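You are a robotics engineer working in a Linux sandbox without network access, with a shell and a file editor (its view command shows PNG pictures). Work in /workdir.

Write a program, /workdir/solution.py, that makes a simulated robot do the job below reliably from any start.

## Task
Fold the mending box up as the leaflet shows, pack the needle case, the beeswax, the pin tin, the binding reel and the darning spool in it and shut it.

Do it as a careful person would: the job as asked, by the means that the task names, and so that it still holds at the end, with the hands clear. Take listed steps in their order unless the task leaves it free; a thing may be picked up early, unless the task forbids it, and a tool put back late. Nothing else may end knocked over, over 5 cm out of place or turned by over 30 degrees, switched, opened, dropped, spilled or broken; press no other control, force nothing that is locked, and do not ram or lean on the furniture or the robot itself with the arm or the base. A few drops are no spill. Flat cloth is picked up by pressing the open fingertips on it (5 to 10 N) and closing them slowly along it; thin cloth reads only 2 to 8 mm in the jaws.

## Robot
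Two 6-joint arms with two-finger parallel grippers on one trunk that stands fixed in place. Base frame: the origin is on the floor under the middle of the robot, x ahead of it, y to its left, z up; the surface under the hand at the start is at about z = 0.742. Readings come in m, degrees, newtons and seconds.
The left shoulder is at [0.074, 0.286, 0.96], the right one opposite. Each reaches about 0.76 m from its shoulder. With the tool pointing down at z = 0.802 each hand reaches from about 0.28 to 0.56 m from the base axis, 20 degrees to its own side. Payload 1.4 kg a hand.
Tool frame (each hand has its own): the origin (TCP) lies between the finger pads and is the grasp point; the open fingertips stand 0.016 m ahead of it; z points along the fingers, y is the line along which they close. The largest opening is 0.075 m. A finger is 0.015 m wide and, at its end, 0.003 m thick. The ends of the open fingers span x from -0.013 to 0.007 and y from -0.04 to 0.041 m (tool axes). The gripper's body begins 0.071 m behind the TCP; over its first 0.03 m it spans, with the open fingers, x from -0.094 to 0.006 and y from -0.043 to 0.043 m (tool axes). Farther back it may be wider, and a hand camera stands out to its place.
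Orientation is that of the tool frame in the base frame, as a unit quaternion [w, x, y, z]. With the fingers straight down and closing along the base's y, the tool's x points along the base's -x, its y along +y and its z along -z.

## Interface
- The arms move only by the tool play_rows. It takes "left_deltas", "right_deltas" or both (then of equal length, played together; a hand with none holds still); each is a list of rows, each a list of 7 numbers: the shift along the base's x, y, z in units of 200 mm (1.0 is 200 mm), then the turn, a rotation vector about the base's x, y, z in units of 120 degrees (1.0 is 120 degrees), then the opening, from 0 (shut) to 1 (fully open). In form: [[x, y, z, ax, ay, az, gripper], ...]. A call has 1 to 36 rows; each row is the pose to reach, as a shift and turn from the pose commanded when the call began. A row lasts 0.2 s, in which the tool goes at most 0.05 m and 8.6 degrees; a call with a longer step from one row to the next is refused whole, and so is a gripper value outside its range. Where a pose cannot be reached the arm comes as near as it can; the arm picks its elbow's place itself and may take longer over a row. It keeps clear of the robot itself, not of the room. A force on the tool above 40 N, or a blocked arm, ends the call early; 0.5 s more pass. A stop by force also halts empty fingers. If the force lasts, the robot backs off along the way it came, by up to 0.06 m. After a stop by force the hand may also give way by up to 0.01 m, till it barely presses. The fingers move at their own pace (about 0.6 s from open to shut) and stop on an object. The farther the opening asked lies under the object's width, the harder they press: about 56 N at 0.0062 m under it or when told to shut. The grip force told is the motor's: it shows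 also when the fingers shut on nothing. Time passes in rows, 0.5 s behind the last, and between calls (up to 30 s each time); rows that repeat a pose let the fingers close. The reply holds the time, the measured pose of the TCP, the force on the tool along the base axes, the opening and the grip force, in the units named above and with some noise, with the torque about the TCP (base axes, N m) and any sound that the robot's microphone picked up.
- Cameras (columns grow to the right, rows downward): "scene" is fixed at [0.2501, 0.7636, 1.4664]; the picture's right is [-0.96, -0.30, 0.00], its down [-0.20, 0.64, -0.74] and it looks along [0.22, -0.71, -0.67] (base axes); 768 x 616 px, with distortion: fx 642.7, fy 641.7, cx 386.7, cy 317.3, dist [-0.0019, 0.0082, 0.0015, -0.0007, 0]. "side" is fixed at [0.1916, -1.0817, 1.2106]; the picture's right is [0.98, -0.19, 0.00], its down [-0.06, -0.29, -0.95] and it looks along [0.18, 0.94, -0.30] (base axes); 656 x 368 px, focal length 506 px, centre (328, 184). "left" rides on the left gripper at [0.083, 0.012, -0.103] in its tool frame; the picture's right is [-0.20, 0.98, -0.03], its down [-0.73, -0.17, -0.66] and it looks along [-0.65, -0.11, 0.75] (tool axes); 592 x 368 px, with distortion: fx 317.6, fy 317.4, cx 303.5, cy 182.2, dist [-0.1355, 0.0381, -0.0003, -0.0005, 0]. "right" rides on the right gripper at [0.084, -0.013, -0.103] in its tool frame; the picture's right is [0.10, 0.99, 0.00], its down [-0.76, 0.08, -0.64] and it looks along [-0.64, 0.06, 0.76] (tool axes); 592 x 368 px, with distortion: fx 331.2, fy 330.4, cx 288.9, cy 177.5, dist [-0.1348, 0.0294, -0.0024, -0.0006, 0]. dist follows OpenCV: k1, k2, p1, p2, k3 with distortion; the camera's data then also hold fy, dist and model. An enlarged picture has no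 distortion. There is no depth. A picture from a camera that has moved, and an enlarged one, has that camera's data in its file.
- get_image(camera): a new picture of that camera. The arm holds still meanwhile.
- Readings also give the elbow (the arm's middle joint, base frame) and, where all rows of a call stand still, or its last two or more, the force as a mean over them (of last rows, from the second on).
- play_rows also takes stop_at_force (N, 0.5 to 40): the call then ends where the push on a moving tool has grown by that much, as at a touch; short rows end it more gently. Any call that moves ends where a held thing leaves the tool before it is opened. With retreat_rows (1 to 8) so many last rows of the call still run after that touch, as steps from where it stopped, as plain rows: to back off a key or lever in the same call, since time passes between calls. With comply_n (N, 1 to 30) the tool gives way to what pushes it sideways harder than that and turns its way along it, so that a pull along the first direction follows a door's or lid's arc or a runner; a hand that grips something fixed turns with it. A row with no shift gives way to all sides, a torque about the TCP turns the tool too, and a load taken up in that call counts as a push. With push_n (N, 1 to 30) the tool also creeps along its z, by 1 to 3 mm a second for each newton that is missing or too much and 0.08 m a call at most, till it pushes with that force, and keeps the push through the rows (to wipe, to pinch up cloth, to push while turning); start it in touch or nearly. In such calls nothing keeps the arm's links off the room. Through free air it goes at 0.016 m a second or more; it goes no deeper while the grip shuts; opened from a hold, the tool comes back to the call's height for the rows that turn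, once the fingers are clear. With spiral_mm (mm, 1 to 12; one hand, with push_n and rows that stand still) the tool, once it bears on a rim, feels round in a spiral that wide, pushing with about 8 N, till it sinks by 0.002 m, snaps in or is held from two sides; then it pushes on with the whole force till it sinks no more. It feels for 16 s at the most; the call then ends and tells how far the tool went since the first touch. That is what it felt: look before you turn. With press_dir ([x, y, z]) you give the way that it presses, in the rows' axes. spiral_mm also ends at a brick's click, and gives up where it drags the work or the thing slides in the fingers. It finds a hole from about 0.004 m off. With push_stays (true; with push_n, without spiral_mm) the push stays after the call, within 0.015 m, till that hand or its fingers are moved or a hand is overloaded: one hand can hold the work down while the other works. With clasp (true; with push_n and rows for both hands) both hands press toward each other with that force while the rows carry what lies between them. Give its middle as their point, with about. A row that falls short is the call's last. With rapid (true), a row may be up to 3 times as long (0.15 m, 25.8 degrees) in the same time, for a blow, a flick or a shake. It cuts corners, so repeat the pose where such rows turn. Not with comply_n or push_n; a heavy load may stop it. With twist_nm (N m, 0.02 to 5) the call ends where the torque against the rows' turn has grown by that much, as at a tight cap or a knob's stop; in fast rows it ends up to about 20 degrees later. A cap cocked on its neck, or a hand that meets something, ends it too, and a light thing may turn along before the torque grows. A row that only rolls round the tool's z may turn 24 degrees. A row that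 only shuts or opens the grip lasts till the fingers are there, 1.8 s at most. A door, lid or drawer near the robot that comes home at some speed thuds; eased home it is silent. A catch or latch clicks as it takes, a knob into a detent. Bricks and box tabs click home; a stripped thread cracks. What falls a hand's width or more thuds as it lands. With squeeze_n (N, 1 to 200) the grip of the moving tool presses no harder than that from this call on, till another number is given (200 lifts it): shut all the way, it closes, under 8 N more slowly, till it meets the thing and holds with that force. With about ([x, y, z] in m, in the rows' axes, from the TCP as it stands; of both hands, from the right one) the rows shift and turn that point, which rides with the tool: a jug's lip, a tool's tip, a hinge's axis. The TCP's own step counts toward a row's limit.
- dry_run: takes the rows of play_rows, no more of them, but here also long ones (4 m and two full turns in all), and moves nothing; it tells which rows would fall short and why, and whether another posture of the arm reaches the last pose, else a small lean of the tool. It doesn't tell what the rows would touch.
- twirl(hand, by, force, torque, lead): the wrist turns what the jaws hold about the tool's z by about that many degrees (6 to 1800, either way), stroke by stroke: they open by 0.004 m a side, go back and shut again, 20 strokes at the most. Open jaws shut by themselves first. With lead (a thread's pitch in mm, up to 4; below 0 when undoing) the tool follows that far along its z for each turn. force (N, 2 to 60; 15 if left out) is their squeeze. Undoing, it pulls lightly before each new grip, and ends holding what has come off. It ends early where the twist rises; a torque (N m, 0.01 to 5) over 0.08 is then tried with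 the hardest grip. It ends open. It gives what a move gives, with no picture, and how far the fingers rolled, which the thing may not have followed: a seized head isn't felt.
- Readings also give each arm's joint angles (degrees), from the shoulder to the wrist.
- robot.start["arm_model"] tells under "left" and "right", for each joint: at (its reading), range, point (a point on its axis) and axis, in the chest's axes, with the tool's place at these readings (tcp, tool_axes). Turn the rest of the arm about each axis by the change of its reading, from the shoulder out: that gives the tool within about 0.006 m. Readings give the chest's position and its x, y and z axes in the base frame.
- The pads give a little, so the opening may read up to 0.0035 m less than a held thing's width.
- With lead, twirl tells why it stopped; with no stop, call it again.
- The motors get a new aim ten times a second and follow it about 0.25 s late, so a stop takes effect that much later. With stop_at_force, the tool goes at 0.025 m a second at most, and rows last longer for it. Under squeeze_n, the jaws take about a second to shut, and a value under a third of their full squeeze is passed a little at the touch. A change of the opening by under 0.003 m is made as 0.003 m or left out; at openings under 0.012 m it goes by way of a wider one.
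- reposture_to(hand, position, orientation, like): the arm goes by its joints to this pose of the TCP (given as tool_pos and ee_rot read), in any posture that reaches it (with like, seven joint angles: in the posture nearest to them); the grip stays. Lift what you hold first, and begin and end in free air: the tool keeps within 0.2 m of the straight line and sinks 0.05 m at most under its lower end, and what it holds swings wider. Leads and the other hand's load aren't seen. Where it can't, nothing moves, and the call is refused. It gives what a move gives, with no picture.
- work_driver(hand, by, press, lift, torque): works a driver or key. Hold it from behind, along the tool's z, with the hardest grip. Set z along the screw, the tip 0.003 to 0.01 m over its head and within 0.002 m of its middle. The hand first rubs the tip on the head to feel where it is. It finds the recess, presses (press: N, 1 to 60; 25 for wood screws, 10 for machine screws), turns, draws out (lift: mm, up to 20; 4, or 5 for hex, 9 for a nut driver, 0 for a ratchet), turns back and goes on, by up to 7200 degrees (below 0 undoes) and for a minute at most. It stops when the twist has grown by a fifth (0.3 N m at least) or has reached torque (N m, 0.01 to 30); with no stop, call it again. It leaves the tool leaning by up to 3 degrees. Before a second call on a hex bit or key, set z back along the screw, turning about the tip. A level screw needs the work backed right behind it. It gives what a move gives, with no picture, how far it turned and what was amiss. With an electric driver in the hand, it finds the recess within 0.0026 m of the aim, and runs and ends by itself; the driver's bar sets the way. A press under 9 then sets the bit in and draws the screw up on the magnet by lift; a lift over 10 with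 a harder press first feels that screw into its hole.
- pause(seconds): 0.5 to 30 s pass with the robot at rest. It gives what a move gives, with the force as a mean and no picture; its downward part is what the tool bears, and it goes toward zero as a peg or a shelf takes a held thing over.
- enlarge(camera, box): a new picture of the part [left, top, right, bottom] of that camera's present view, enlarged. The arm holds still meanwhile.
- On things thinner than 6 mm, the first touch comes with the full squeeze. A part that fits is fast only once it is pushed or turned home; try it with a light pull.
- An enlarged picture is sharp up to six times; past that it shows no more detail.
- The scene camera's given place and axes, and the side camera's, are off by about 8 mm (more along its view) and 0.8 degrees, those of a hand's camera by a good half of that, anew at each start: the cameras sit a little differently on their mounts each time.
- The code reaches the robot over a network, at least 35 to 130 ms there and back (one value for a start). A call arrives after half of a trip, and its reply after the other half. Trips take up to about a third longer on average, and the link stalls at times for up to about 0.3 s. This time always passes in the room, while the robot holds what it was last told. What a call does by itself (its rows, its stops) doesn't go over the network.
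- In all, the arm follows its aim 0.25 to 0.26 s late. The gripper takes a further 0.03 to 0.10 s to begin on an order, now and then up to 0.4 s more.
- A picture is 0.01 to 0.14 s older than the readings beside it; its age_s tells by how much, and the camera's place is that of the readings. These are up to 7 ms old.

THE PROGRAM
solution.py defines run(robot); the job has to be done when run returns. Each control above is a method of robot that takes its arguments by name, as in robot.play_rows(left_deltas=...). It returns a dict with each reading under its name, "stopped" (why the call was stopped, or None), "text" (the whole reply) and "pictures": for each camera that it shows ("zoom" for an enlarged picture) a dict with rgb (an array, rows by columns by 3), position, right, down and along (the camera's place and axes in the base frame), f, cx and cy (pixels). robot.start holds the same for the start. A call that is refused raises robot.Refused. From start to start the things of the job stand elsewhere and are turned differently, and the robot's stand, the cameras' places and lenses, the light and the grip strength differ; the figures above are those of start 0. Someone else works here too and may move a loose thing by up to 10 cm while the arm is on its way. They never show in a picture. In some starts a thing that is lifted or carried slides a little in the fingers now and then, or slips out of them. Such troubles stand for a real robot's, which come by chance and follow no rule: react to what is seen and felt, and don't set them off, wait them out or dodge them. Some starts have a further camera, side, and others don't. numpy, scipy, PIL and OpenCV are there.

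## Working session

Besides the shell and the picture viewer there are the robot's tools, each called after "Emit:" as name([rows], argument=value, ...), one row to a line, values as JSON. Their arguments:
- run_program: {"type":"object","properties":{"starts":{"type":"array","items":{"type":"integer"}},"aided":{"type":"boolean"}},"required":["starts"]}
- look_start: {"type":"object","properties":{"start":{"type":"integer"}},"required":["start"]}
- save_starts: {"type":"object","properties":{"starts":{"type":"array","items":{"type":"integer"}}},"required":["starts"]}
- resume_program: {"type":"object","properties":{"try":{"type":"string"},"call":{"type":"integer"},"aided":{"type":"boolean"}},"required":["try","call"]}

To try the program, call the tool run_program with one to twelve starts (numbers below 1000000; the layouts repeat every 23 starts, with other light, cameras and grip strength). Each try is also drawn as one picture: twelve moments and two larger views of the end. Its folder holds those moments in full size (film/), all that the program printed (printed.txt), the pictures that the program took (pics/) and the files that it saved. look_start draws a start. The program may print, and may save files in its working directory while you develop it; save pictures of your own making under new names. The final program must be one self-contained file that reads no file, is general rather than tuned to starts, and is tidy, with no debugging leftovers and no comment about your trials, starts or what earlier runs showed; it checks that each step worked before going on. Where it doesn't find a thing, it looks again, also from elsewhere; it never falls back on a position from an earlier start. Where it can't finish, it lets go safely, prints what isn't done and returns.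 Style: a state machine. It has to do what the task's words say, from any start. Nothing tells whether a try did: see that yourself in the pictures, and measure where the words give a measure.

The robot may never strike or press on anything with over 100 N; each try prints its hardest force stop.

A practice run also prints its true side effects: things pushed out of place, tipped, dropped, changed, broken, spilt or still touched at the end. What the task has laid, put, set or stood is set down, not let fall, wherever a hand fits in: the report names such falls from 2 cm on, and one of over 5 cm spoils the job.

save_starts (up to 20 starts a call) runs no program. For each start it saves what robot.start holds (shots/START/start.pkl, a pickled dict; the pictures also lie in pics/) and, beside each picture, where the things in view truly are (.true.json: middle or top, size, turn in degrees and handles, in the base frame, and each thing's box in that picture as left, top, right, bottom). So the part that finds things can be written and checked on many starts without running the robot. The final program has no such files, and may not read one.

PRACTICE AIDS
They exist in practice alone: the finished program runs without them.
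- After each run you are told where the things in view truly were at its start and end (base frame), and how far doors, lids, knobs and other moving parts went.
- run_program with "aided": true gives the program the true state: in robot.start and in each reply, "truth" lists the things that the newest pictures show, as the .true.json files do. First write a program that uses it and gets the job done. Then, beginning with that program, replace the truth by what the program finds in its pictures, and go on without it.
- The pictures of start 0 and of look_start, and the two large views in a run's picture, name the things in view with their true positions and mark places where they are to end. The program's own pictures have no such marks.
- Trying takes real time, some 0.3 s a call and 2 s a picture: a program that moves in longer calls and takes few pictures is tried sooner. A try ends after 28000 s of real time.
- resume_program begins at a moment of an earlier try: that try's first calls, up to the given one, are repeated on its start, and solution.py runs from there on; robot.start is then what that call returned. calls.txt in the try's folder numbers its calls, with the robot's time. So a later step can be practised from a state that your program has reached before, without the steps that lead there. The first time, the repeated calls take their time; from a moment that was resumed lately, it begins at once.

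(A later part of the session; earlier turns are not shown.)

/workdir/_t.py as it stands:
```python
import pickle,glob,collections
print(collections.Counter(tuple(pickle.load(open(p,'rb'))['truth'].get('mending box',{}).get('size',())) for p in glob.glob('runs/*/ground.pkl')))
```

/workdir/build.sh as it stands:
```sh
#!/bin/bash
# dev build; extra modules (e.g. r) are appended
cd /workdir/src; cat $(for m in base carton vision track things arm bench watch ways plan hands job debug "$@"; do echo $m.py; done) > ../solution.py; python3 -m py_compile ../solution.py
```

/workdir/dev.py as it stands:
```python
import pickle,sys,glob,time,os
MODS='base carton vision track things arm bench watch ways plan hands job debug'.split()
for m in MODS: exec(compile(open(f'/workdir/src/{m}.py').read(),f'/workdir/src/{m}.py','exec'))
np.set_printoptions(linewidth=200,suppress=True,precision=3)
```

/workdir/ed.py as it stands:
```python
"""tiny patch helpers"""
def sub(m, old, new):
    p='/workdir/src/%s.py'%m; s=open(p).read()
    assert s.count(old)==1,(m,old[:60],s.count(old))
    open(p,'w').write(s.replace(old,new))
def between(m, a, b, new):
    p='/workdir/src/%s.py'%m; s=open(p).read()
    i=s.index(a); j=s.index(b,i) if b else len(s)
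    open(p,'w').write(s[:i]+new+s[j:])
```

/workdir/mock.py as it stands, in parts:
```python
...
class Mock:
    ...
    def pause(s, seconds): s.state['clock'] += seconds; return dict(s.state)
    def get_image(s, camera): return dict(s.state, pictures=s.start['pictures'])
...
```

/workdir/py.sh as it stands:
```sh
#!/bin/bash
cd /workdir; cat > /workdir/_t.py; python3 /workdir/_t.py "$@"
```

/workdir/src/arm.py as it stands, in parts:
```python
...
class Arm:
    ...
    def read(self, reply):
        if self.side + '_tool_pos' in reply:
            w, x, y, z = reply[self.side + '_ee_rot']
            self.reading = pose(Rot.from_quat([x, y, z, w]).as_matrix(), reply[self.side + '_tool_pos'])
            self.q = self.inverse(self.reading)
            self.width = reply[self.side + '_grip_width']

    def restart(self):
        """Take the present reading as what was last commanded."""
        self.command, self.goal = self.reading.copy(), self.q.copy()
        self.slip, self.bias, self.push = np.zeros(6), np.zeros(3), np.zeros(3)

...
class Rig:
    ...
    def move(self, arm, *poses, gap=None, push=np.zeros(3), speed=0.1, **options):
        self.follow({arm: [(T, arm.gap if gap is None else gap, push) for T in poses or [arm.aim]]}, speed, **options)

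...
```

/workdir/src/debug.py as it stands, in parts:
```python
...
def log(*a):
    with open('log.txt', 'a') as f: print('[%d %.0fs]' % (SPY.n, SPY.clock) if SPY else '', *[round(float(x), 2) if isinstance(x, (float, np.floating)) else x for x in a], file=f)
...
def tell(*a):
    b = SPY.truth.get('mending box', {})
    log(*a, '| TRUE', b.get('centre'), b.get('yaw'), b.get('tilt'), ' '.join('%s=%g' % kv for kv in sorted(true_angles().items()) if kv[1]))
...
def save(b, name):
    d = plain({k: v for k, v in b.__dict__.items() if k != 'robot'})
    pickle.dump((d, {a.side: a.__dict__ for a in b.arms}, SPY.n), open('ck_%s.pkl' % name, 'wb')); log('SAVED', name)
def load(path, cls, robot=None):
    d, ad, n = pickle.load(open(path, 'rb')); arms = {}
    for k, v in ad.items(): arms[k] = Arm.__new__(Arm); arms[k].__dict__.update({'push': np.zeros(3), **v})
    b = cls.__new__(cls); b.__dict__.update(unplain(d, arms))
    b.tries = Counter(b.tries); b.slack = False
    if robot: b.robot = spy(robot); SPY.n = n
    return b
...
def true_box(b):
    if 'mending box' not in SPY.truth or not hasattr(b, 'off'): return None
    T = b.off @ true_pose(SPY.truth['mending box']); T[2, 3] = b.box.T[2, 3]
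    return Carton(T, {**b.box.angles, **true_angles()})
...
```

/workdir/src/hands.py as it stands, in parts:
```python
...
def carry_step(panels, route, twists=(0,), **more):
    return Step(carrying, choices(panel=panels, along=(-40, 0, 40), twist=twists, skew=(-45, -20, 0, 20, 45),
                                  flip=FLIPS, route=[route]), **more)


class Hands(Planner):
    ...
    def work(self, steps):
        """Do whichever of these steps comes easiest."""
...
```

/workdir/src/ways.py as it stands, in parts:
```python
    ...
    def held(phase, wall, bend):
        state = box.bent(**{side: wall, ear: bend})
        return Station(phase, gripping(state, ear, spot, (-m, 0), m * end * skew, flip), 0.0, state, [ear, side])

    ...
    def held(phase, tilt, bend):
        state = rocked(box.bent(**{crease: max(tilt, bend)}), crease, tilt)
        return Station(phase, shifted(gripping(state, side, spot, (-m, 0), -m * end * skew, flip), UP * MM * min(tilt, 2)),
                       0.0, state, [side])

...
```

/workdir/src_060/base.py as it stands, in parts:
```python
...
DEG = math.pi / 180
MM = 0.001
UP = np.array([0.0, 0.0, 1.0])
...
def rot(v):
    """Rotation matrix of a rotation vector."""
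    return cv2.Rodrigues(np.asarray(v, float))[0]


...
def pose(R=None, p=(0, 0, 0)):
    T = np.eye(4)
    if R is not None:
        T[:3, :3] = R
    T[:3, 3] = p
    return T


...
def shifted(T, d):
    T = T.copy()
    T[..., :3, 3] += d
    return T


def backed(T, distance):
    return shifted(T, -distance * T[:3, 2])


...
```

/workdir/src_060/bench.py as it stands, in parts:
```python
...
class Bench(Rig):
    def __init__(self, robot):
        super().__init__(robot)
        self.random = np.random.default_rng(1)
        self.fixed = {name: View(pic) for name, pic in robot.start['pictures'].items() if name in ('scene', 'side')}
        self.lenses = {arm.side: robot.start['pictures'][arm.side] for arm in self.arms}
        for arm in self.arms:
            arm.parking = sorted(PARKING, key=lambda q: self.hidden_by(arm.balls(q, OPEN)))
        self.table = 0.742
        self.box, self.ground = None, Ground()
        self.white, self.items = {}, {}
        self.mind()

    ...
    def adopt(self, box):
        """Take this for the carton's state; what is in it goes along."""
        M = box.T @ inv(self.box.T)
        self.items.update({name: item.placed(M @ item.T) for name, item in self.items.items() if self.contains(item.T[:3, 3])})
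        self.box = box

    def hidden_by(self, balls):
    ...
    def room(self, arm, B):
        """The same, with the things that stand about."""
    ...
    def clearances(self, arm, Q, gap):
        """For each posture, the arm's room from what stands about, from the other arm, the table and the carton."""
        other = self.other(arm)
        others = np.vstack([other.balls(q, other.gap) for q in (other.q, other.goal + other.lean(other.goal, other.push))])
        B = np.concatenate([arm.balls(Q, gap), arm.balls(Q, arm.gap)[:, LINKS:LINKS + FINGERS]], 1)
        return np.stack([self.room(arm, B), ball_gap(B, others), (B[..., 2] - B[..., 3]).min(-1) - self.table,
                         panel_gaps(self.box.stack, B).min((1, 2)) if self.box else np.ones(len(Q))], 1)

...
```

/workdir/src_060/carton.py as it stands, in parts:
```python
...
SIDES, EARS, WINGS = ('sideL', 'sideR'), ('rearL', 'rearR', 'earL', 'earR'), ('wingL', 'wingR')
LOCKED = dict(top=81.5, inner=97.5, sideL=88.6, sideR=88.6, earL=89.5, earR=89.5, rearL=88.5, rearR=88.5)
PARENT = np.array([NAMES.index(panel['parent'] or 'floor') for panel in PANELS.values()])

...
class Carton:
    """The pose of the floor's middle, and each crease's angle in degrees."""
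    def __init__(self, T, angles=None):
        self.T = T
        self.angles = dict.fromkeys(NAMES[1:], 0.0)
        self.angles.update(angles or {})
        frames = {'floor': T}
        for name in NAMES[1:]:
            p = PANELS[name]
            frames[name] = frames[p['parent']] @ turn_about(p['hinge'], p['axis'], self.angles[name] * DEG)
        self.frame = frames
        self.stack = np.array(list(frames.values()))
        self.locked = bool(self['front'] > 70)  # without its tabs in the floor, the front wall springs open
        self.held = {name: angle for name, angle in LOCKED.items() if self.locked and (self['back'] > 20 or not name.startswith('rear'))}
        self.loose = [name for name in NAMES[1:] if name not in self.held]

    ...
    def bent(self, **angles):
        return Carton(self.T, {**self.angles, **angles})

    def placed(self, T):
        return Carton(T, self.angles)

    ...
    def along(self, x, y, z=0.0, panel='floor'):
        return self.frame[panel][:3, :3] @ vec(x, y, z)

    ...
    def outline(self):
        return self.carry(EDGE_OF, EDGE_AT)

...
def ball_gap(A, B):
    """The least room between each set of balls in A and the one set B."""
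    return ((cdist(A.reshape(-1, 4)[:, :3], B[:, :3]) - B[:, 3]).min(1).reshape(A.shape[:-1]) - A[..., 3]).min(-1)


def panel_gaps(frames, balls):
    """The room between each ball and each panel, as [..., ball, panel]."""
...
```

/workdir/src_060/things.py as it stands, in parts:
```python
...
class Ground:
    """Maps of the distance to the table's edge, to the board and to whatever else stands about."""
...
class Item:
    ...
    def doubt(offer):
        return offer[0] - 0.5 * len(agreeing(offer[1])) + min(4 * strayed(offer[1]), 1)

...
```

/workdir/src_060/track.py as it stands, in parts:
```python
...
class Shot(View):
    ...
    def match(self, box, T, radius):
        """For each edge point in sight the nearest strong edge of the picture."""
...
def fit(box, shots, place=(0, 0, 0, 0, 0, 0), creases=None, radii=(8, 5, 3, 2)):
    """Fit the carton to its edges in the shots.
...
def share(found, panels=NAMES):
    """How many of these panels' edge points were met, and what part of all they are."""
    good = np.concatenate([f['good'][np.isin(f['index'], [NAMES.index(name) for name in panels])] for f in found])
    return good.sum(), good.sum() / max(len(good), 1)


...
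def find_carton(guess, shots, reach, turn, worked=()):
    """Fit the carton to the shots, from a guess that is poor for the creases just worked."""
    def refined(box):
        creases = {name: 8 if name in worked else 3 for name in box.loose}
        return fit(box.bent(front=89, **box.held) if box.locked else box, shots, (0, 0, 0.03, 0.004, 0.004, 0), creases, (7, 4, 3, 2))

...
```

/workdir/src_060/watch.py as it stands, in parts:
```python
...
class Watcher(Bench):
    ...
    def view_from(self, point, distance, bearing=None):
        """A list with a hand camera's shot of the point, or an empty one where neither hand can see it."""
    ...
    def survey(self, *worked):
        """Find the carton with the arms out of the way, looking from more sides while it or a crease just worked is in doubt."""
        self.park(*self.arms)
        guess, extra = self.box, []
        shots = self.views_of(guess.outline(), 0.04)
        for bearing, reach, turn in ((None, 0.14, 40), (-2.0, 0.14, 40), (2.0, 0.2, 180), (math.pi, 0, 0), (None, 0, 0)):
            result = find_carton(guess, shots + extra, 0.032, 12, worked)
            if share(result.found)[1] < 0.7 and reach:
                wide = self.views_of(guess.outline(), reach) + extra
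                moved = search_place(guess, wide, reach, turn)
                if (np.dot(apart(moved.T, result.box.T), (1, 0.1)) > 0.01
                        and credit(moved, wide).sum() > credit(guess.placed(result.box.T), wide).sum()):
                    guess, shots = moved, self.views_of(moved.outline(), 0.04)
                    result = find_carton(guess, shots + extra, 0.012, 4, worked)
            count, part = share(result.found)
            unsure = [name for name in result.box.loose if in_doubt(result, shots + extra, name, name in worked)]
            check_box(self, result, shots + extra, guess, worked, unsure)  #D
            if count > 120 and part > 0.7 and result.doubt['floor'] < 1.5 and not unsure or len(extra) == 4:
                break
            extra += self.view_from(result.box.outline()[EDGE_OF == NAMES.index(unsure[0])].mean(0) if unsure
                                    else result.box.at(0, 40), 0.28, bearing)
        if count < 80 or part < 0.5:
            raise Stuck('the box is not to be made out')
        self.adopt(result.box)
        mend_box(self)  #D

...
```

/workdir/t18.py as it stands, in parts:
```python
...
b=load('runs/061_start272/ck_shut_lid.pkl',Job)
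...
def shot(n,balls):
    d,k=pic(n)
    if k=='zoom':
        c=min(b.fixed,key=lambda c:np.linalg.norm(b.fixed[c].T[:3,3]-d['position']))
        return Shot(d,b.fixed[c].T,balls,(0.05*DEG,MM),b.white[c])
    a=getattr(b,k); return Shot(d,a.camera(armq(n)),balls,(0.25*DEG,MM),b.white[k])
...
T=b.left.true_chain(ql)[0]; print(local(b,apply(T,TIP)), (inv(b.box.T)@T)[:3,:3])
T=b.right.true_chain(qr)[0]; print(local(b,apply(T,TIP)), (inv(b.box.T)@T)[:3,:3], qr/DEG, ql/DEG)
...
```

View /tmp/m.png

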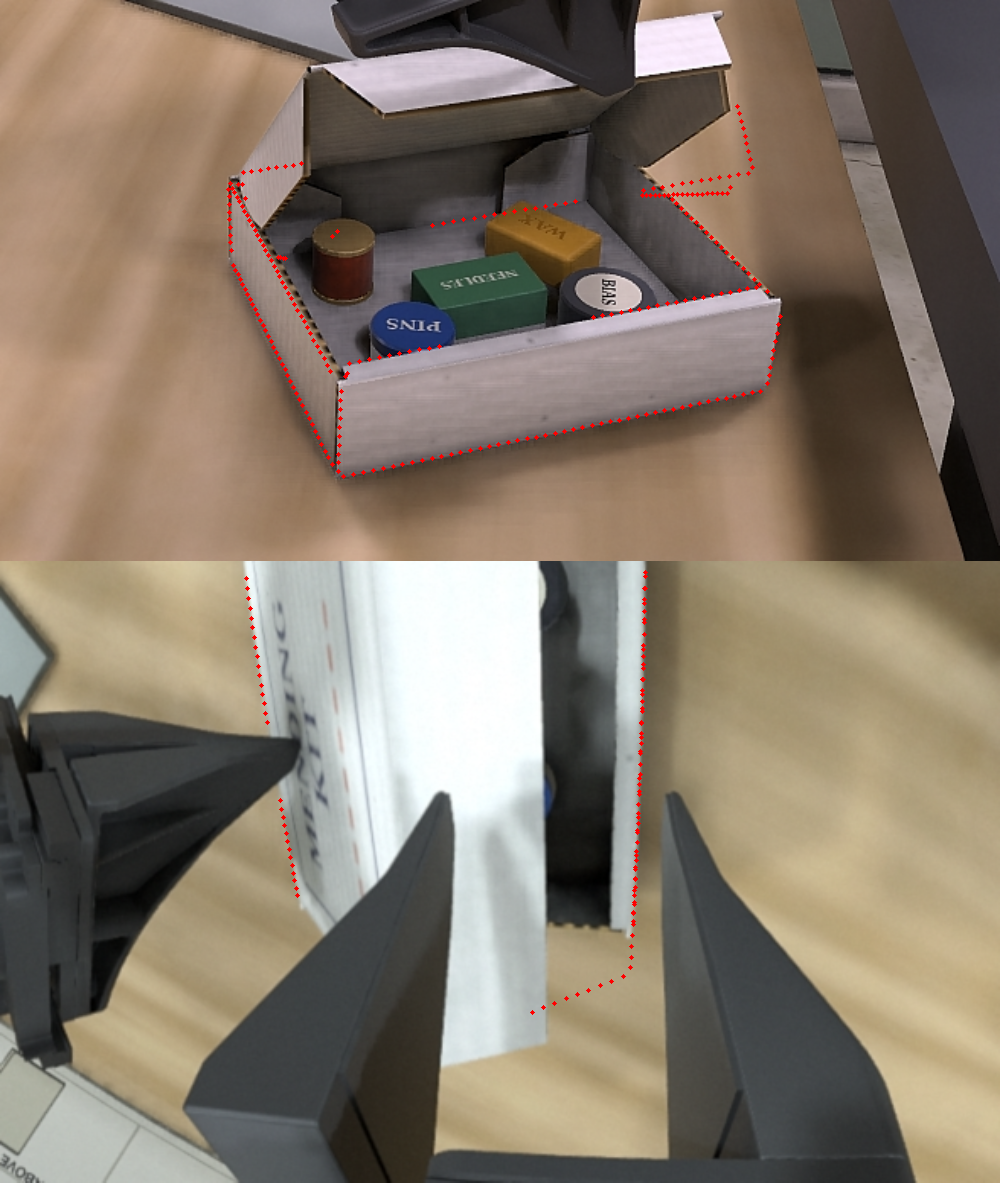

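```bash
cd /workdir && ./py.sh <<'EOF'
from dev import *
for d in sorted(glob.glob('runs/05[79]_*')+glob.glob('runs/061_*')):
    ev={}
    for l in open(d+'/log.txt'):
        m=re.match(r'\[(\d+) \d+s\] == (\w+) (\w+) (\S*)',l)
        if m: ev[int(m[1])]=m[2][:4]+(m[4].split('=')[1][-1] if m[2]=='carrying' else '')
    out=[];last=None
    for p in sorted(glob.glob(d+'/look_*.pkl')):
        x=pickle.load(open(p,'rb')); t=x['true']
        if not t: continue
        a=t['d']['angles']; n=int(p[-8:-4])
        if x['worked']=='glance' or a['front']<14: continue
        s=tuple(round(a[k],1) if k in x['known'] else None for k in ('sideL','sideR'))
        if last is None or any(u is not None and (v is None or abs(u-v)>0.4) for u,v in zip(s,last)):
            out.append('%s:%s/%s'%(ev[max(k for k in ev if k<n)],*s)); last=tuple(u if u is not None else v for u,v in zip(s,last or s))
        if x['worked']=='lowered': out.append('| w %.0f/%.0f lid %.0f'%(w[0],w[1],a['lid'])); break
        w=(a['wingL'],a['wingR'])
    print(d[5:],*out)
EOF
sed -n 60,174p src/ways.py
```

```text
057_start228 rock:79.5/None carrL:86.6/None carrL:86.6/86.4 roll:88.6/88.6 | w 90/88 lid 59
057_start229 rock:78.7/None carrL:87.5/None carrR:None/86.4 roll:88.6/88.6 carrL:89.1/None rock:90.0/None carrL:89.6/88.6 | w 89/88 lid 60
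057_start232 rock:77.7/None carrL:83.9/None roll:88.6/None seat:89.2/None edge:89.6/89.8 | w 89/86 lid 56
057_start233 rock:78.7/None carrL:85.7/None roll:88.6/None | w 89/86 lid 56
057_start234 rock:81.8/None rock:81.8/78.8 carrR:81.8/86.0 carrL:86.9/None roll:88.5/None roll:88.5/88.5 rock:88.8/88.9 pack:88.8/88.5 carrR:88.8/88.9 | w 88/88 lid 57
057_start235 rock:76.8/None rock:76.8/78.4 carrR:76.8/85.6 carrL:85.8/None roll:88.6/None rock:89.1/None edge:89.1/88.6 carrL:90.2/None carrL:90.8/None | w 89/88 lid 58
057_start236
057_start237 rock:81.4/79.8 carrL:87.1/79.8 carrR:87.0/86.6 carrL:86.5/None roll:88.6/None carrL:89.2/None carrR:89.2/88.7 carrL:88.8/88.7 | w 86/89 lid 57
057_start239 rock:77.0/None carrL:85.4/None carrL:84.4/None roll:88.6/None | w 86/86 lid 57
057_start246 rock:77.7/None carrL:85.8/None carrR:85.6/85.7 roll:88.6/None carrR:88.6/89.6
057_start247 rock:79.4/None carrL:86.7/None roll:88.6/None | w 88/86 lid 59
057_start250 rock:80.5/None carrL:86.9/None roll:88.6/None carrL:89.0/None rock:89.8/None carrL:90.3/None carrL:90.3/88.6 | w 87/89 lid 60
059_start231 rock:None/79.8 carrR:None/86.2 roll:None/88.6 carrL:89.2/88.7 | w 87/88 lid 57
059_start232 rock:79.0/None rock:79.0/76.5 carrL:86.2/None carrL:85.6/None roll:88.6/None carrL:89.2/None carrL:89.2/88.6 | w 89/88 lid 59
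059_start236 rock:None/77.7 carrR:None/86.5 carrL:86.5/86.3 roll:88.6/88.6 rock:89.7/88.6 carrL:90.4/88.9 | w 88/88 lid 58
059_start238 rock:None/None carrL:88.6/None rock:89.2/None edge:89.3/88.6 | w 89/87 lid 59
059_start240 rock:80.1/None rock:80.1/79.1 carrL:86.3/None carrR:86.1/86.1 roll:88.6/88.6 rock:89.2/None carrL:89.8/None | w 89/88 lid 60
059_start241 rock:None/None carrL:88.6/None rock:89.2/None carrL:89.0/88.6 | w 88/87 lid 58
059_start242
059_start243 rock:80.7/None rock:80.7/79.6 carrL:86.2/None roll:88.5/None rock:89.8/None | w 86/86 lid 59
059_start244 rock:79.1/None carrL:86.3/None roll:88.6/None carrL:88.9/88.6 carrL:89.6/None | w 88/88 lid 59
059_start246 rock:76.6/79.9 carrR:76.6/86.8 carrL:86.3/86.5 roll:88.6/88.6 carrL:89.1/88.6 | w 88/89 lid 57
059_start251 rock:81.1/None rock:81.1/77.6 carrL:86.7/None carrL:86.2/None roll:88.6/None rock:89.5/None carrL:89.9/None carrL:90.2/88.6 | w 89/88 lid 57
059_start252 rock:80.8/None carrL:86.2/None carrR:86.0/86.7 roll:88.6/88.6 rock:89.2/None carrL:89.8/None | w 88/88 lid 57
061_start256 rock:None/None carrL:89.4/None carrL:90.4/None | w 89/88 lid 59
061_start257 rock:80.1/None carrL:86.3/None carrL:85.8/None roll:88.6/None roll:88.6/88.6 carrL:89.3/None | w 89/88 lid 55
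061_start272 rock:79.1/75.4 carrL:86.5/75.4 carrR:86.3/85.1 roll:88.6/88.6 carrL:89.5/88.6 carrL:90.1/88.6 | w 89/87 lid 58
    near = NAMES
    way = [Station('over', *at(flat, -0.005, 0.03)), Station('near', *at(flat, -0.005, 0.009)),
           Station('meet', *at(flat, -0.005), near), Station('meet', *at(flat, 0), near, -4 * UP),
           Station('meet', *at(flat, 0.001), near, 3.5 * inward - 4 * UP)]
    for angle in (10, 22, 36, 52, 68):
        state = box.bent(**{ear: angle})
        way.append(Station('lift', *at(state, 0.001), [ear], 3.5 * state.along(0, -np.sign(end), 0, ear)))
    away = shifted(way[-1].T, 0.02 * UP - 0.01 * inward)
    return way + [Station('leave', away, gap, box.bent(**{ear: 32})),
                  Station('leave', shifted(away, 0.02 * UP), gap, box.bent(**{ear: 32}))], min(0.12 * misses, 0.6)


def straddling(box, panel, T, spot, gap, run):
    """Stations that bring the open fingers round a panel and shut them, and by how much they rub it on the way."""
    T = tip_at(T[:3, :3], box.at(*spot, 0, panel))
    normal = box.along(0, 0, 1, panel)
    inward = unit(T[:3, 2] - normal * (normal @ T[:3, 2]))
    T = shifted(T, 0.009 * (T[:3, 2] - inward))
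    T = shifted(T, UP * max(0, box.T[2, 3] - 0.5 * MM - blade(T, gap)[:, 2].min()))
    rub = 0
    for finger in (1, -1):
        local = apply(inv(box.frame[panel]), blade(T, gap, [finger]))
        rub = (THICK / 2 - local[within(PANELS[panel]['outline'], local), 2] * np.sign(finger * T[:3, 1] @ normal)).max(initial=rub)
    near = shifted(T, 2 * MM * UP - run * inward)
    return [Station('over', backed(near, 0.025), gap, box), Station('near', near, gap, box),
            Station('meet', T, gap, box, [panel]), Station('grip', T, 0.0, box, [panel])], rub


def releasing(station, run):
    return [station._replace(phase='open', gap=0.024), station._replace(phase='leave', gap=0.024, T=backed(station.T, run))]


def side_fold(box, ear, twist, skew, flip, angle, backward=0):
    """Take a raised ear by its faces, and with it swing the side wall up to this angle. Past upright the ear is bent back."""
    side, m = PANELS[ear]['parent'], hand_of(ear)
    end = -1 if ear.startswith('ear') else 1
    spot = (m * 115, end * 104 - 2)

    def held(phase, wall, bend):
        state = box.bent(**{side: wall, ear: bend})
        return Station(phase, gripping(state, ear, spot, (-m, 0), m * end * skew, flip), 0.0, state, [ear, side])

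    start, rest = box[side] + twist, resting(angle) + 5
    way, rub = straddling(box, ear, held('bend', start, box[ear]).T, spot, 0.026, 0.03)
    way += [held('bend', wall, np.interp(wall, (85, 112, 128), (box[ear], 2, -backward))) for wall in np.linspace(start, angle, 7)]
    way += [held('ease', wall, np.interp(wall, (95, 128), (box[ear] if angle <= 90 else 5, -backward)))
            for wall in np.linspace(angle, rest, 4)[1:]]
    return way + releasing(way[-1], 0.05), rub / 0.005 + abs(skew - 10) / 200 + twist / 300


def leaning(box, tilt, bearing, roll):
    return box.T[:3, :3] @ rot(tilt * DEG * level_axes(bearing * DEG)[0]) @ aimed(-UP, level_axes(roll * DEG)[0])


def bearing_on(R, gap, fingers, box, panel, edge, depth):
    """Tool pose in which the fingers bear on a wall's outer face this far in from its edge, or with their flank on that edge."""
    F, axis = box.frame[panel], PANELS[panel]['axis']
    inward, z = np.cross(axis, UP), R[:, 2] @ F[:3, :3]
    slope = rot(axis * max(0, math.atan2(-z[2], z @ inward)))
    inward, ahead, edge = F[:3, :3] @ slope @ inward, F[:3, :3] @ slope @ UP, box.at(*edge, -1.5, panel)
    P = blade(pose(R), gap, fingers)
    start = P[(P @ (R[:, 2] + ahead / 3)).argmax()]
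    P = P[(start - P) @ inward < depth] - start
    return pose(R, edge + depth * inward - start - (P @ ahead).max() * ahead)


def ear_fold(box, ear, tilt, bearing, roll, follow, angle):
    """Shut fingertips sweep a standing ear round, well past square."""
    end, R = -1 if ear.startswith('ear') else 1, leaning(box, tilt, bearing, roll)
    way, cost = [], 0
    for bend in np.linspace(min(box[ear], 20), angle, 6):
        state = box.bent(**{ear: bend})
        T = tip_at(R @ rot(-UP * hand_of(ear) * end * follow * bend * DEG), state.at(hand_of(ear) * 111, end * 113, 0, ear))
        met, spot = touching(T, blade(T, 0), state, ear)
        cost = max(cost, (apart(met, T)[0] / 0.014) ** 2, (110 - abs(spot[1])) / 20)
        way.append(Station('bend', met, 0.0, state, [ear], state.along(0, 0, 1.5, ear)))
    clear = shifted(way[0].T, way[0].box.along(0, 0, -0.012, ear))
    eased = [station._replace(phase='ease', push=np.zeros(3)) for station in way[-2:1:-1]]
    return [Station('over', shifted(clear, 0.045 * UP), 0.0, box), Station('near', clear, 0.0, box)] + way + eased + [
        eased[-1]._replace(phase='leave', T=backed(eased[-1].T, 0.055))], cost


def rocking(box, crease, side, along, skew, flip, angle):
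    """Hold a side wall and tip the tray onto its front or back wall, which the table folds."""
    m, end = hand_of(side), -1 if crease == 'front' else 1
    spot = (m * 109, end * along)

    def held(phase, tilt, bend):
        state = rocked(box.bent(**{crease: max(tilt, bend)}), crease, tilt)
        return Station(phase, shifted(gripping(state, side, spot, (-m, 0), -m * end * skew, flip), UP * MM * min(tilt, 2)),
                       0.0, state, [side])

    way = straddling(box, side, held('meet', 0, 0).T, spot, 0.026, 0.048)[0]
    way += [held('bend', tilt, box[crease]) for tilt in np.linspace(0, angle, 6)[1:]]
    way += [held('ease', tilt, resting(angle) + 5) for tilt in np.linspace(angle, 0, 6)[1:]]
    return way + releasing(way[-1], 0.06), abs(skew - 20) / 200 + (40 - along) / 100 + (crease == 'back') * (90 - angle) / 35


def carrying(box, panel, along, twist, skew, flip, route):
    """Take the carton by a wall that stands up, and slide it through the poses of the route."""
    m = hand_of(panel)
    spot, inward = ((along, -97), (0, 1)) if panel == 'front' else ((m * 111, along), (-m, 0))
    held = box.bent(**{panel: box[panel] + twist})
    T = gripping(held, panel, spot, inward, skew, flip)
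    way, touch = straddling(box, panel, T, spot, 0.032, 0.042)[0], [panel]
    if panel == 'front':
        middle, touch = box.along(0, 0.0033), ['front', 'top', 'inner', 'earL', 'earR']
        way, T = [s._replace(T=shifted(s.T, middle), touch=touch) for s in way], shifted(T, middle)
    way += [Station('carry', place @ inv(box.T) @ T, 0.0, held.placed(place), touch) for place in [box.T] + route]
    return way + releasing(way[-1], 0.05), abs(skew) / 150 + twist / 150


def towing(box, ear, tilt, flip, route):
    """Take the flat blank lightly by the edges of a raised ear, and slide it through the poses of the route."""
    def at(phase, place, height, gap):
```

```bash
cd /workdir && sed -n '1,/^none=/p' t18.py > t19.py && cat >> t19.py <<'EOF'
g=b.box.placed(pose(rot(UP*-152*DEG),(0.34,0.16,b.box.T[2,3]))).bent(back=31)
for ns in ((961,962),(961,962,975),(964,965,966),(973,974,975)):
  sh=[shot(n,none) for n in ns]
  for w in (76,82,88,94):
    r=fit(find_carton(g,sh,.032,12).box.bent(wingL=w,wingR=w),sh,(0,0,0.03,0.004,0.004,0),dict(back=3,lid=3,flap=5,wingL=8,wingR=8,sideL=2,sideR=2),(7,4,3,2)); print(ns,w,share(r.found),{k:(round(r.box[k],1),round(r.doubt[k],1)) for k in WINGS+SIDES})
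EOF
python3 t19.py | sed 's/np.float64//g'; ./py.sh <<'EOF'
from dev import *
for p in sorted(glob.glob('runs/063_start272/look_*.pkl')):
    x=pickle.load(open(p,'rb')); a=x['true']['d']['angles']; print(p[-8:],{k:a[k] for k in x['known'] if k in WINGS+SIDES+('back','lid','flap')})
EOF
```

```text
(961, 962) 76 (np.int64(756), (0.842809364548495)) {'wingL': ((87.1), (0.4)), 'wingR': ((88.8), (0.4)), 'sideL': ((91.9), (0.2)), 'sideR': ((89.7), (0.2))}
(961, 962) 82 (np.int64(761), (0.8483835005574136)) {'wingL': ((87.2), (0.4)), 'wingR': ((88.8), (0.4)), 'sideL': ((91.9), (0.2)), 'sideR': ((89.7), (0.2))}
(961, 962) 88 (np.int64(762), (0.8494983277591973)) {'wingL': ((87.2), (0.4)), 'wingR': ((88.8), (0.4)), 'sideL': ((91.9), (0.2)), 'sideR': ((89.7), (0.2))}
(961, 962) 94 (np.int64(758), (0.8450390189520625)) {'wingL': ((87.2), (0.4)), 'wingR': ((88.9), (0.4)), 'sideL': ((91.9), (0.2)), 'sideR': ((89.7), (0.2))}
(961, 962, 975) 76 (np.int64(894), (0.8498098859315589)) {'wingL': ((87.1), (0.4)), 'wingR': ((88.8), (0.4)), 'sideL': ((92.0), (0.2)), 'sideR': ((89.7), (0.2))}
(961, 962, 975) 82 (np.int64(886), (0.8422053231939164)) {'wingL': ((87.2), (0.4)), 'wingR': ((88.7), (0.4)), 'sideL': ((92.0), (0.2)), 'sideR': ((89.7), (0.2))}
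(961, 962, 975) 88 (np.int64(892), (0.8479087452471483)) {'wingL': ((87.2), (0.4)), 'wingR': ((88.8), (0.4)), 'sideL': ((92.0), (0.2)), 'sideR': ((89.7), (0.2))}
(961, 962, 975) 94 (np.int64(892), (0.8479087452471483)) {'wingL': ((87.2), (0.4)), 'wingR': ((88.8), (0.4)), 'sideL': ((91.9), (0.2)), 'sideR': ((89.7), (0.2))}
(964, 965, 966) 76 (np.int64(657), (0.7064516129032258)) {'wingL': ((87.6), (0.4)), 'wingR': ((88.7), (0.3)), 'sideL': ((92.1), (0.2)), 'sideR': ((89.3), (0.2))}
(964, 965, 966) 82 (np.int64(657), (0.7064516129032258)) {'wingL': ((87.7), (0.4)), 'wingR': ((88.7), (0.3)), 'sideL': ((92.1), (0.2)), 'sideR': ((89.3), (0.2))}
(964, 965, 966) 88 (np.int64(657), (0.7064516129032258)) {'wingL': ((87.7), (0.4)), 'wingR': ((88.8), (0.3)), 'sideL': ((92.1), (0.2)), 'sideR': ((89.3), (0.2))}
(964, 965, 966) 94 (np.int64(660), (0.7089151450053706)) {'wingL': ((87.7), (0.4)), 'wingR': ((88.8), (0.3)), 'sideL': ((92.1), (0.2)), 'sideR': ((89.3), (0.2))}
(973, 974, 975) 76 (np.int64(431), (0.5863945578231292)) {'wingL': ((83.6), (1.0)), 'wingR': ((88.4), (0.6)), 'sideL': ((92.1), (0.3)), 'sideR': ((89.3), (0.2))}
(973, 974, 975) 82 (np.int64(429), (0.5828804347826086)) {'wingL': ((87.4), (0.8)), 'wingR': ((89.2), (0.7)), 'sideL': ((92.4), (0.3)), 'sideR': ((89.3), (0.2))}
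(973, 974, 975) 88 (np.int64(429), (0.5828804347826086)) {'wingL': ((87.4), (0.8)), 'wingR': ((89.3), (0.7)), 'sideL': ((92.4), (0.3)), 'sideR': ((89.3), (0.2))}
(973, 974, 975) 94 (np.int64(428), (0.5815217391304348)) {'wingL': ((87.6), (0.8)), 'wingR': ((89.3), (0.7)), 'sideL': ((92.4), (0.3)), 'sideR': ((89.4), (0.2))}
0962.pkl {'sideL': 91.6, 'sideR': 89.1, 'flap': 56.8, 'wingL': 80.3, 'wingR': 88.5}
0966.pkl {'flap': 56.8, 'wingR': 88.5, 'lid': 22.6, 'wingL': 80.3, 'sideR': 89.1, 'back': 48.4}
0971.pkl {'wingR': 88.5, 'lid': 26.0, 'flap': 56.7, 'back': 67.1, 'sideR': 89.1, 'wingL': 80.3}
0974.pkl {'sideL': 91.6, 'lid': 22.2, 'wingL': 80.3, 'sideR': 89.1, 'back': 47.4}
0976.pkl {'lid': 17.6, 'back': 30.2, 'wingR': 77.7, 'sideR': 89.1, 'wingL': 80.3, 'flap': 56.7}
0981.pkl {'sideR': 89.1, 'sideL': 91.6}
0983.pkl {'sideR': 89.1, 'sideL': 91.6}
0985.pkl {'sideR': 89.1, 'sideL': 91.6}
0987.pkl {'sideR': 89.1, 'sideL': 91.6}
0989.pkl {'sideR': 89.1, 'sideL': 91.6}
0991.pkl {'sideR': 89.1, 'sideL': 91.6}
```

```bash
cd /workdir && cat src/plan.py; sed -n 1,59p src/ways.py
```

```text
class Repertoire:
    """All the ways of one step, as arrays, with what each leaves between the hand and the carton."""

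    def __init__(self, box, step):
        made = [(option, *step.script(box, **option)) for option in step.options]
        made = [m for m in made if m[2] < 1]
        self.box, self.step, self.options, self.cost = box, step, [m[0] for m in made], np.array([m[2] for m in made])
        self.ways = [m[1] for m in made]
        self.T, self.gap, self.push = (np.array([[getattr(s, field) for s in way] for way in self.ways]) for field in ('T', 'gap', 'push'))
        self.known = {}

    def hand_ease(self, arm, k):
        """1 or more where the hand has ample room beside the carton and over the table; 0 where it has none."""
        if (arm, k) not in self.known:
            B = arm.hand_balls(self.T[k], self.gap[k])
            gaps = panel_gaps(np.array([s.box.stack for s in self.ways[k]]), B)
            gaps[:, :FINGERS] += np.array([[name in s.touch for name in NAMES] for s in self.ways[k]])[:, None]
            gaps = np.minimum(gaps.min(2), B[..., 2] - B[..., 3] - self.box.T[2, 3] + (np.arange(B.shape[1]) < PADS) * 0.008)
            self.known[arm, k] = min(gaps[:, :PADS].min() / 0.003, gaps[:, PADS:].min() / 0.012)
        return self.known[arm, k]

    def raised(self, k):
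        """Where the carton's edges swing up high in one of the ways."""
        if k not in self.known:
            P = np.array([s.box.outline()[::5] for s in self.ways[k]])
            self.known[k] = P[P[..., 2] > np.maximum(P[0, :, 2] + 0.01, self.box.T[2, 3] + 0.05)]
        return self.known[k]


PLACES = np.moveaxis(np.mgrid[0.22:0.55:0.02, 0:0.45:0.02, -217.5:76:7.5], 0, -1)
Plan = namedtuple('Plan', 'merit arm step option pin swept')


class Planner(Watcher):
    """Chooses an arm and a way for a step, and a place where the other hand can hold the carton down meanwhile."""

    setbacks = 0

    def offers(self, stock, M, arm, least):
        """The ways that an arm can take with the carton moved by M, the likeliest first. Setbacks shuffle them, so that tries differ."""
        reached = arm.reach(M @ stock.T)
        leaned = reached + arm.lean(reached, stock.push @ M[:3, :3].T)
        eases = np.minimum(np.minimum(arm.spare(reached), arm.spare(leaned)).min(1) / (10 * DEG), 1)
        if stock.step.script is not picking:  # Without a look from the hand, a stretched arm is not exact enough.
            eases = np.minimum(eases, np.maximum(4 * arm.amends(reached)[1].min(1) - 3, 0.28))
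        eases -= (eases - 0.25) * min(0.2 * self.setbacks, 0.7) * np.random.default_rng((self.setbacks, len(arm.side))).random(len(eases))
        smooth = np.abs(np.diff(reached, axis=1)).max((1, 2)) < 70 * DEG
        for k in sorted(np.where((eases > 0.25) & smooth)[0], key=lambda k: stock.cost[k] - eases[k]):
            bound, ease, Q, sent = eases[k] - stock.cost[k], eases[k], reached[k], leaned[k]
            if bound < least:
                return
            ease = min(ease, stock.hand_ease(arm, k), 1)
            if ease > max(0.25, least + stock.cost[k]):
                B = np.array([arm.balls(q, stock.gap[k]) for q in (Q, sent)])
                links, P = B[0, :, :LINKS], apply(M, stock.raised(k))
                low = min(panel_gaps(M @ np.array([s.box.stack for s in stock.ways[k]]), links).min(),
                          (links[..., 2] - links[..., 3]).min() - self.table)
                swing = np.minimum(P[:, 0] - 0.14, lookup(self.ground.tall, P)).min(initial=1)
                ease = min(ease, min(self.room(arm, B[0]).min() - 0.01, self.own_room(arm, B[1]).min() - 0.01, low, swing) / 0.02)
                if ease > max(0.25, least + stock.cost[k]):
                    yield bound, ease, k, np.concatenate(B)

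    def pins(self, arm, box, force, spots):
        """Postures in which shut fingertips can press the carton down, the room they have, and their balls."""
        rows = np.array(list(itertools.product(range(len(spots)), (0, 20, 35, 50), (-35, 0, 35), (-100, -50, 0, 50, 100))))
        P = apply(box.T, np.c_[spots, np.full(len(spots), 1.5)] * MM)[rows[:, 0]]
        yaw = np.arctan2(*(P - arm.base)[:, 1::-1].T)
        T = arm.chain(np.c_[-arm.mirror * yaw, 0 * yaw, 0 * yaw, (rows[:, 1:] * (-1, 1, 1) + (180, 90, 0)) * DEG])[0]
        T[:, :3, 3] = P - T[:, :3, :3] @ TIP - UP * ((blade(np.eye(4), 0) - TIP) @ T[:, 2, :3].T).min(0)[:, None]
        Q, above = arm.reach(T), arm.reach(pose(p=0.04 * UP) @ T)
        sent = Q + arm.lean(Q, -force * UP)
        ease = np.min([arm.spare(q) / (10 * DEG) for q in (Q, sent, above)] + [2.4 - 1.7 * np.abs((sent - Q) / MOST_LEAN).max(1)], 0)
        T, Q, sent, ease = (a[ease > 0.25] for a in (T, Q, sent, ease))
        B = np.stack([arm.balls(Q, 0.0), arm.balls(sent, 0.0)], 1)
        if len(B):
            gaps = panel_gaps(box.stack, B[:, 0])
            gaps[:, LINKS:LINKS + PADS, 0] = 1
            room = np.minimum(self.room(arm, B[:, 0]), self.own_room(arm, B[:, 1]))
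            inside = lookup(self.ground.edge, T[:, :3, 3])
            ease = np.min([ease, (np.minimum(room, inside - 0.01) - 0.01) / 0.02, gaps.min((1, 2)) / 0.016 - 0.15,
                           1.3 * -T[:, 2, 2] - 0.2], 0)
        best = np.argsort(-ease)[:(ease > 0.25).sum()]
        return T[best], ease[best], B[best]

    def plan(self, stock, M=np.eye(4), least=-1.0, enough=9.0, arms=None, avoid=None):
        """The best plan, or None. Its merit is over `least`; the search ends at one that has `enough`."""
        best = None
        for arm in (arms or self.arms) if stock.ways else ():
            pins = None
            for bound, ease, k, B in itertools.islice(self.offers(stock, M, arm, least), 8 if stock.step.pin else None):
                if best and best.merit >= min(bound, enough):
                    break
                pin, swept = None, bulk(B[::2]).reshape(-1, 4)
                if avoid is not None:
                    ease = min(ease, (ball_gap(swept, avoid) - 0.008) / 0.025)
                if stock.step.pin:
                    pins = T, pin_ease, P = pins or self.pins(self.other(arm), stock.box.placed(M @ stock.box.T), *stock.step.pin)
                    between = ball_gap(bulk(P).reshape(len(P), -1, 4), swept) if len(T) else -np.ones(1)
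                    if between.max() < -0.06:
                        break
                    likely = np.argsort(-np.minimum(pin_ease, between / 0.03))[:4]
                    both = np.minimum(pin_ease[likely], (ball_gap(P[likely], B.reshape(-1, 4)).min(1) - 0.012) / 0.025)
                    ease, pin = min(ease, both.max()), T[likely[both.argmax()]]
                if ease > 0.25 and ease - stock.cost[k] > least:
                    least = ease - stock.cost[k]
                    best = Plan(least, arm, stock.step, stock.options[k], pin, swept)
        return best

    def duet(self, lead, seconds, *terms):
        """Plans for one arm to take the lead, and the other one the rest while it keeps clear of the first; or None."""
        firsts = filter(None, (self.plan(lead, *terms, arms=[arm]) for arm in self.arms))
        return best_team([first] + [self.plan(stock, *terms, arms=[self.other(first.arm)], avoid=first.swept) for stock in seconds]
                         for first in firsts)

    def elbow_room(self, places):
        """For each place, how far the carton would be from what stands about, and its tray from the table's edge."""
        def spread(local):
            x, y = level_axes(places[..., 2] * DEG)
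            return places[..., None, :] * (1, 1, 0) + local[:, :1] * x[..., None, :] + local[:, 1:2] * y[..., None, :]

        local = apply(inv(self.box.T), self.box.outline()[::5])
        P, loose = spread(local), [np.linalg.norm(CELLS - item.T[:2, 3], axis=2) - 0.03 for item in self.loose_items()]
        tiers = np.minimum.accumulate([self.ground.tall - 0.01, np.min([self.ground.tall] + loose, 0), self.ground.board])
        about = np.select([local[:, 2] > 0.055, local[:, 2] > 0.02], [lookup(tier, P) for tier in tiers[:2]], lookup(tiers[2], P))
        room = np.minimum(about, P[..., 0] - np.where(local[:, 2] > 0.03, 0.14, 0.08)).min(-1)
        return np.minimum(room, lookup(self.ground.edge, spread(np.array(mirrored((0.07, -0.1), (0.07, 0.1))))).min(-1) + 0.02)

    def better_place(self, team_at, turning):
        """A route for the carton to a place where the work is easy; after setbacks tighter places count too.

        `team_at(M, least, enough)` gives the plans for the carton moved by M.
        """
        here = vec(*self.box.T[:2, 3], wrap(heading(self.box.T) + 1.2) / DEG - 1.2 / DEG)
        node = start = np.unravel_index(np.linalg.norm((PLACES - here) / (0.02, 0.02, 7.5), axis=3).argmin(), PLACES.shape[:3])
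        places = PLACES + (here - PLACES[start]) * (0, 0, 1)
        room = np.where(turning | (np.arange(places.shape[2]) == start[2]), self.elbow_room(places), -1)
        toll = np.maximum(0.025 - room, 0) ** 2 * 8000
        effort, hop = np.full(room.shape, 1e6), np.linalg.norm(np.mgrid[-1:2, -1:2, -1:2], axis=0)
        effort[start] = 0
        for _ in range(70):
            effort = np.minimum(effort, ndimage.grey_erosion(effort, structure=-hop, mode='nearest') + toll)
        stride, needed = 1 + (turning and not self.setbacks), max(0.018 - 0.007 * self.setbacks, 0)
        best, likely = -0.8, np.argwhere((room > needed) & (np.indices(room.shape)[:2] % stride == 0).all(0))
        for k in sorted(map(tuple, likely), key=lambda k: effort[k]):
            least, merit = max(best + 0.015 * effort[k] + 0.05, -0.1), 0.7
            for turn in (0, -4, 4):
                team = least < merit and team_at(self.place(places[k] + (0, 0, turn)) @ inv(self.box.T), least, merit)
                merit = min(merit, worth(team))
            if merit > least:
                best, node = merit - 0.015 * effort[k], k
        log('place', places[node], best, effort[node], room[node])  #D
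        route = []
        while node != start:
            route.append(places[node])
            around = [tuple(np.clip(np.add(node, d), 0, np.subtract(room.shape, 1))) for d in itertools.product((-1, 0, 1), repeat=3)]
            node = min((k for k in around if k != node), key=lambda k: effort[k] + math.dist(k, node))
        route = np.array([here] + route[::-1])
        route[1:-1] = (route[:-2] + route[1:-1] + route[2:]) / 3
        return [self.place(p) for p in route[:0:-2][::-1]]

    def place(self, where):
        return pose(rot(UP * where[2] * DEG), (*where[:2], self.table + THICK / 2))


def worth(team):
    return min(plan.merit for plan in team) if team and all(team) else -9


def best_team(teams):
    return max((team for team in teams if worth(team) > -9), key=worth, default=None)


def bulk(B):
    """The few balls that make up most of an arm."""
    return B[..., np.r_[5:LINKS, LINKS + PADS:B.shape[-2]:4, LINKS, -7, -6], :]


# ---------------------------------------------------------------------------------------------
# Ways to work the carton. Each gives the hand's stations for one choice of grip and posture.
# ---------------------------------------------------------------------------------------------

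Station = namedtuple('Station', 'phase T gap box touch push', defaults=((), np.zeros(3)))
BLADE = np.array([(x, y, 16 - back) for back in np.arange(0.3, 50) for x in (5.5, 0, -6.5 - 0.7 * back) for y in (0, 3 + back / 7)]) * MM


def choices(**values):
    return [dict(zip(values, row)) for row in itertools.product(*values.values())]


def hand_of(name):
    return 1 if name.endswith('R') else -1


def ears_of(side):
    return ['ear' + side[-1], 'rear' + side[-1]]


def blade(T, gap, fingers=(1, -1)):
    """Points on the edges of the fingers."""
    return apply(T, np.vstack([(BLADE + (0, gap / 2, 0)) * (1, finger, 1) for finger in fingers]))


def touching(T, points, box, panel):
    """The tool moved square to a panel till the first of its points meets the outer face, and that spot of the panel."""
    local = apply(inv(box.frame[panel]), points)
    local = local[within(PANELS[panel]['outline'], local)]
    spot = local[local[:, 2].argmax()]
    return shifted(T, box.along(0, 0, -THICK / 2 - spot[2], panel)), spot / MM


def gripping(box, panel, spot, inward, skew, flip):
    """Tool pose that holds a panel by its faces, with the fingertips at this spot."""
    z = rot(UP * skew * DEG) @ vec(*inward, 0)
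    return tip_at(box.frame[panel][:3, :3] @ np.column_stack([flip * np.cross(UP, z), flip * UP, z]), box.at(*spot, 0, panel))


def rocked(box, crease, angle):
    """The whole carton tipped over the front or back edge of its floor."""
    return box.placed(box.T @ turn_about(PANELS[crease]['hinge'], PANELS[crease]['axis'], -angle * DEG))


def ear_lift(box, ear, flip, misses):
    """One finger bears on the end of a flat ear and takes it up by friction."""
    end, inward = (-130, box.along(0, 1)) if ear.startswith('ear') else (124, box.along(0, -1))
    gap, x = 0.03, hand_of(ear) * (110 if end < 0 else 113)
    R = aimed(-UP + 0.14 * inward, flip * box.along(1, 0))
    pad = TIP - vec(0, gap / 2, 0) * np.sign(R[:, 1] @ inward)

    def at(state, ahead, up=0.0):
        turn = state.frame[ear][:3, :3] @ box.T[:3, :3].T
        turned = rot(rotvec(turn) * 0.35) @ R
        return pose(turned, state.at(x, end, -1.1, ear) + turn @ inward * ahead + UP * up - turned @ pad), gap, state

    flat = box.bent(**{ear: 0})
```

```bash
cd /workdir
./py.sh <<'EOF'
from ed import *
sub('carton',"PARENT = np.array","TUCKED = dict(wingL=88.0, wingR=88.0, flap=85.0)\nPARENT = np.array")
sub('carton',"""        self.loose = [""","""        self.shut = self.locked and bool(self['back'] + self['lid'] > 176)  # without its flap tucked in, so does the lid
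        self.held.update(TUCKED if self.shut else {})
        self.loose = [""")
sub('track',"""        creases = {name: 8 if name in worked else 3 for name in box.loose}""","""        creases = dict.fromkeys(SIDES, 1.5) | {name: 8 if name in worked else 3 for name in box.loose}""")
sub('bench',"""        self.box, self.ground = None, Ground()
""","""        self.box, self.ground = None, Ground()
        self.rival = None  # another state that the carton may be in, while that is being found out
""")
sub('bench',"""        return np.stack([self.room(arm, B), ball_gap(B, others), (B[..., 2] - B[..., 3]).min(-1) - self.table,
                         panel_gaps(self.box.stack, B).min((1, 2)) if self.box else np.ones(len(Q))], 1)""",
"""        card = np.min([np.ones(len(Q))] + [panel_gaps(box.stack, B).min((1, 2)) for box in (self.box, self.rival) if box], 0)
        return np.stack([self.room(arm, B), ball_gap(B, others), (B[..., 2] - B[..., 3]).min(-1) - self.table, card], 1)""")
sub('watch',"""            extra += self.view_from(result.box.outline()""","""            self.rival = result.box
            extra += self.view_from(result.box.outline()""")
sub('bench',"""        self.box = box
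""","""        self.box, self.rival = box, None
""")
sub('debug',"b.slack = False","b.slack = False; b.rival = None")
EOF
python3 --version
cat > src/e.py <<'EOF'

def take_over(path, robot):
    b = load(path, Job, robot)
    r = b.robot.pause(seconds=0.5)
    for arm in b.arms:
        arm.read(r); arm.restart(); arm.gap = arm.width if arm.width > MM else 0.0
    for c in ('scene', 'side', 'left', 'right'):
        if c in b.fixed or c in ('left', 'right'): b.robot.get_image(camera=c)
    tell('now'); b.adopt(true_box(b))
    return b
def run(robot):
    b = take_over('/workdir/runs/061_start272/ck_shut_lid.pkl', robot)
    b.robot.pause(seconds=7)
    b.move(b.right, shifted(b.right.T, b.box.along(0, 0.015)), backed(shifted(b.right.T, b.box.along(0, 0.015)), 0.05), speed=0.06)
    b.move(b.left, shifted(b.left.T, 0.05 * UP), speed=0.04)
    b.box = Carton(b.box.T, {**b.box.angles, 'back': 88, 'lid': 93, 'flap': 86, 'wingL': 88, 'wingR': 88})
    b.worked = ('back', 'lid', 'flap'); b.tries['shut the lid'] = 1
    b.survey('back', 'lid', 'flap')
    tell('after', {k: round(v, 1) for k, v in b.box.angles.items()}); save(b, 'sprung')
    for to in (86, 83, 96, 80, 96, 83):
        b.work([carry_step(['sideL'], [], [to - b.box['sideL']])])
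        tell('to', to, 'seen', b.box['sideL'], b.box['sideR'], b.box['wingL'], b.box['wingR'])
EOF
./build.sh e; grep -h "\. lower" runs/05[79]_*/log.txt | awk 'NR%5==0' | cut -c1-120
```

```text
Python 3.13.15
[1005 1642s]     . lower err [ 2.42 -6.68  3.83] F 2.7 w 0.0 back=91/90 lid=59/58
[1175 2155s]     . lower err [ 2.16 -8.3   6.18] F 2.9 w 0.0 back=91/90 lid=60/58
[1059 1963s]     . lower err [ 4.99 -3.55  3.91] F 2.3 w 0.0 back=91/90 inner=88/98 lid=56/58 top=91/82
[916 1468s]     . lower err [ 3.45 -5.91  4.74] F 2.4 w 0.0 back=91/90 lid=56/58
[1023 1863s]     . lower err [ 0.62 -9.13  6.28] F 2.5 w 0.0 back=91/90 inner=93/97 lid=57/58 top=86/82 wingR=88/103
[1000 1682s]     . lower err [ 0.71 -9.24  7.26] F 2.3 w 0.0 back=91/90 lid=58/58
[951 1547s]     . lower err [ 2.44 -7.68  6.42] F 3.0 w 0.0 back=91/90 lid=56/58
[1221 2096s]     . lower err [ 0.05 -3.9   4.32] F 2.6 w 0.0 back=91/90 lid=57/58
[892 1544s]     . lower err [ 8.31 -4.48  3.05] F 2.8 w 0.0 back=91/90 lid=59/58
[897 1492s]     . lower err [ 2.74  1.97 -2.71] F 2.0 w 0.0 back=91/90 lid=60/58
[979 1587s]     . lower err [-0.15 -7.24  6.29] F 2.9 w 0.0 back=91/90 lid=57/58
[935 1551s]     . lower err [ 3.98 -4.85  1.36] F 2.7 w 0.0 back=91/90 lid=59/58
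[978 1590s]     . lower err [ 2.91 -4.93  4.82] F 3.4 w 0.0 back=91/90 lid=58/58
[938 1611s]     . lower err [ 2.   -6.35  3.34] F 3.1 w 0.0 back=91/90 lid=58/58
[957 1549s]     . lower err [-0.55 -9.64  6.54] F 2.6 w 0.0 back=91/90 lid=59/58
[943 1530s]     . lower err [ 2.75 -6.83  4.66] F 2.9 w 0.0 back=91/90 inner=93/99 lid=58/58
[863 1440s]     . lower err [12.73 -4.6   3.07] F 2.9 w 0.0 back=91/90 lid=59/58
[1002 1585s]     . lower err [-0.33 -8.72  4.94] F 2.9 w 0.0 back=91/90 inner=92/98 lid=58/58 top=87/83
[974 1586s]     . lower err [ 0.95  2.21 -0.8 ] F 1.8 w 0.0 back=91/90 inner=93/98 lid=56/58 top=86/82
[945 1517s]     . lower err [ 0.95  5.1  -5.73] F 3.4 w 0.0 back=91/90 inner=92/98 lid=57/58 top=87/82
[1034 1651s]     . lower err [ 2.62 -5.13  4.06] F 2.2 w 0.0 back=91/90 inner=90/98 lid=57/58 top=89/82
```

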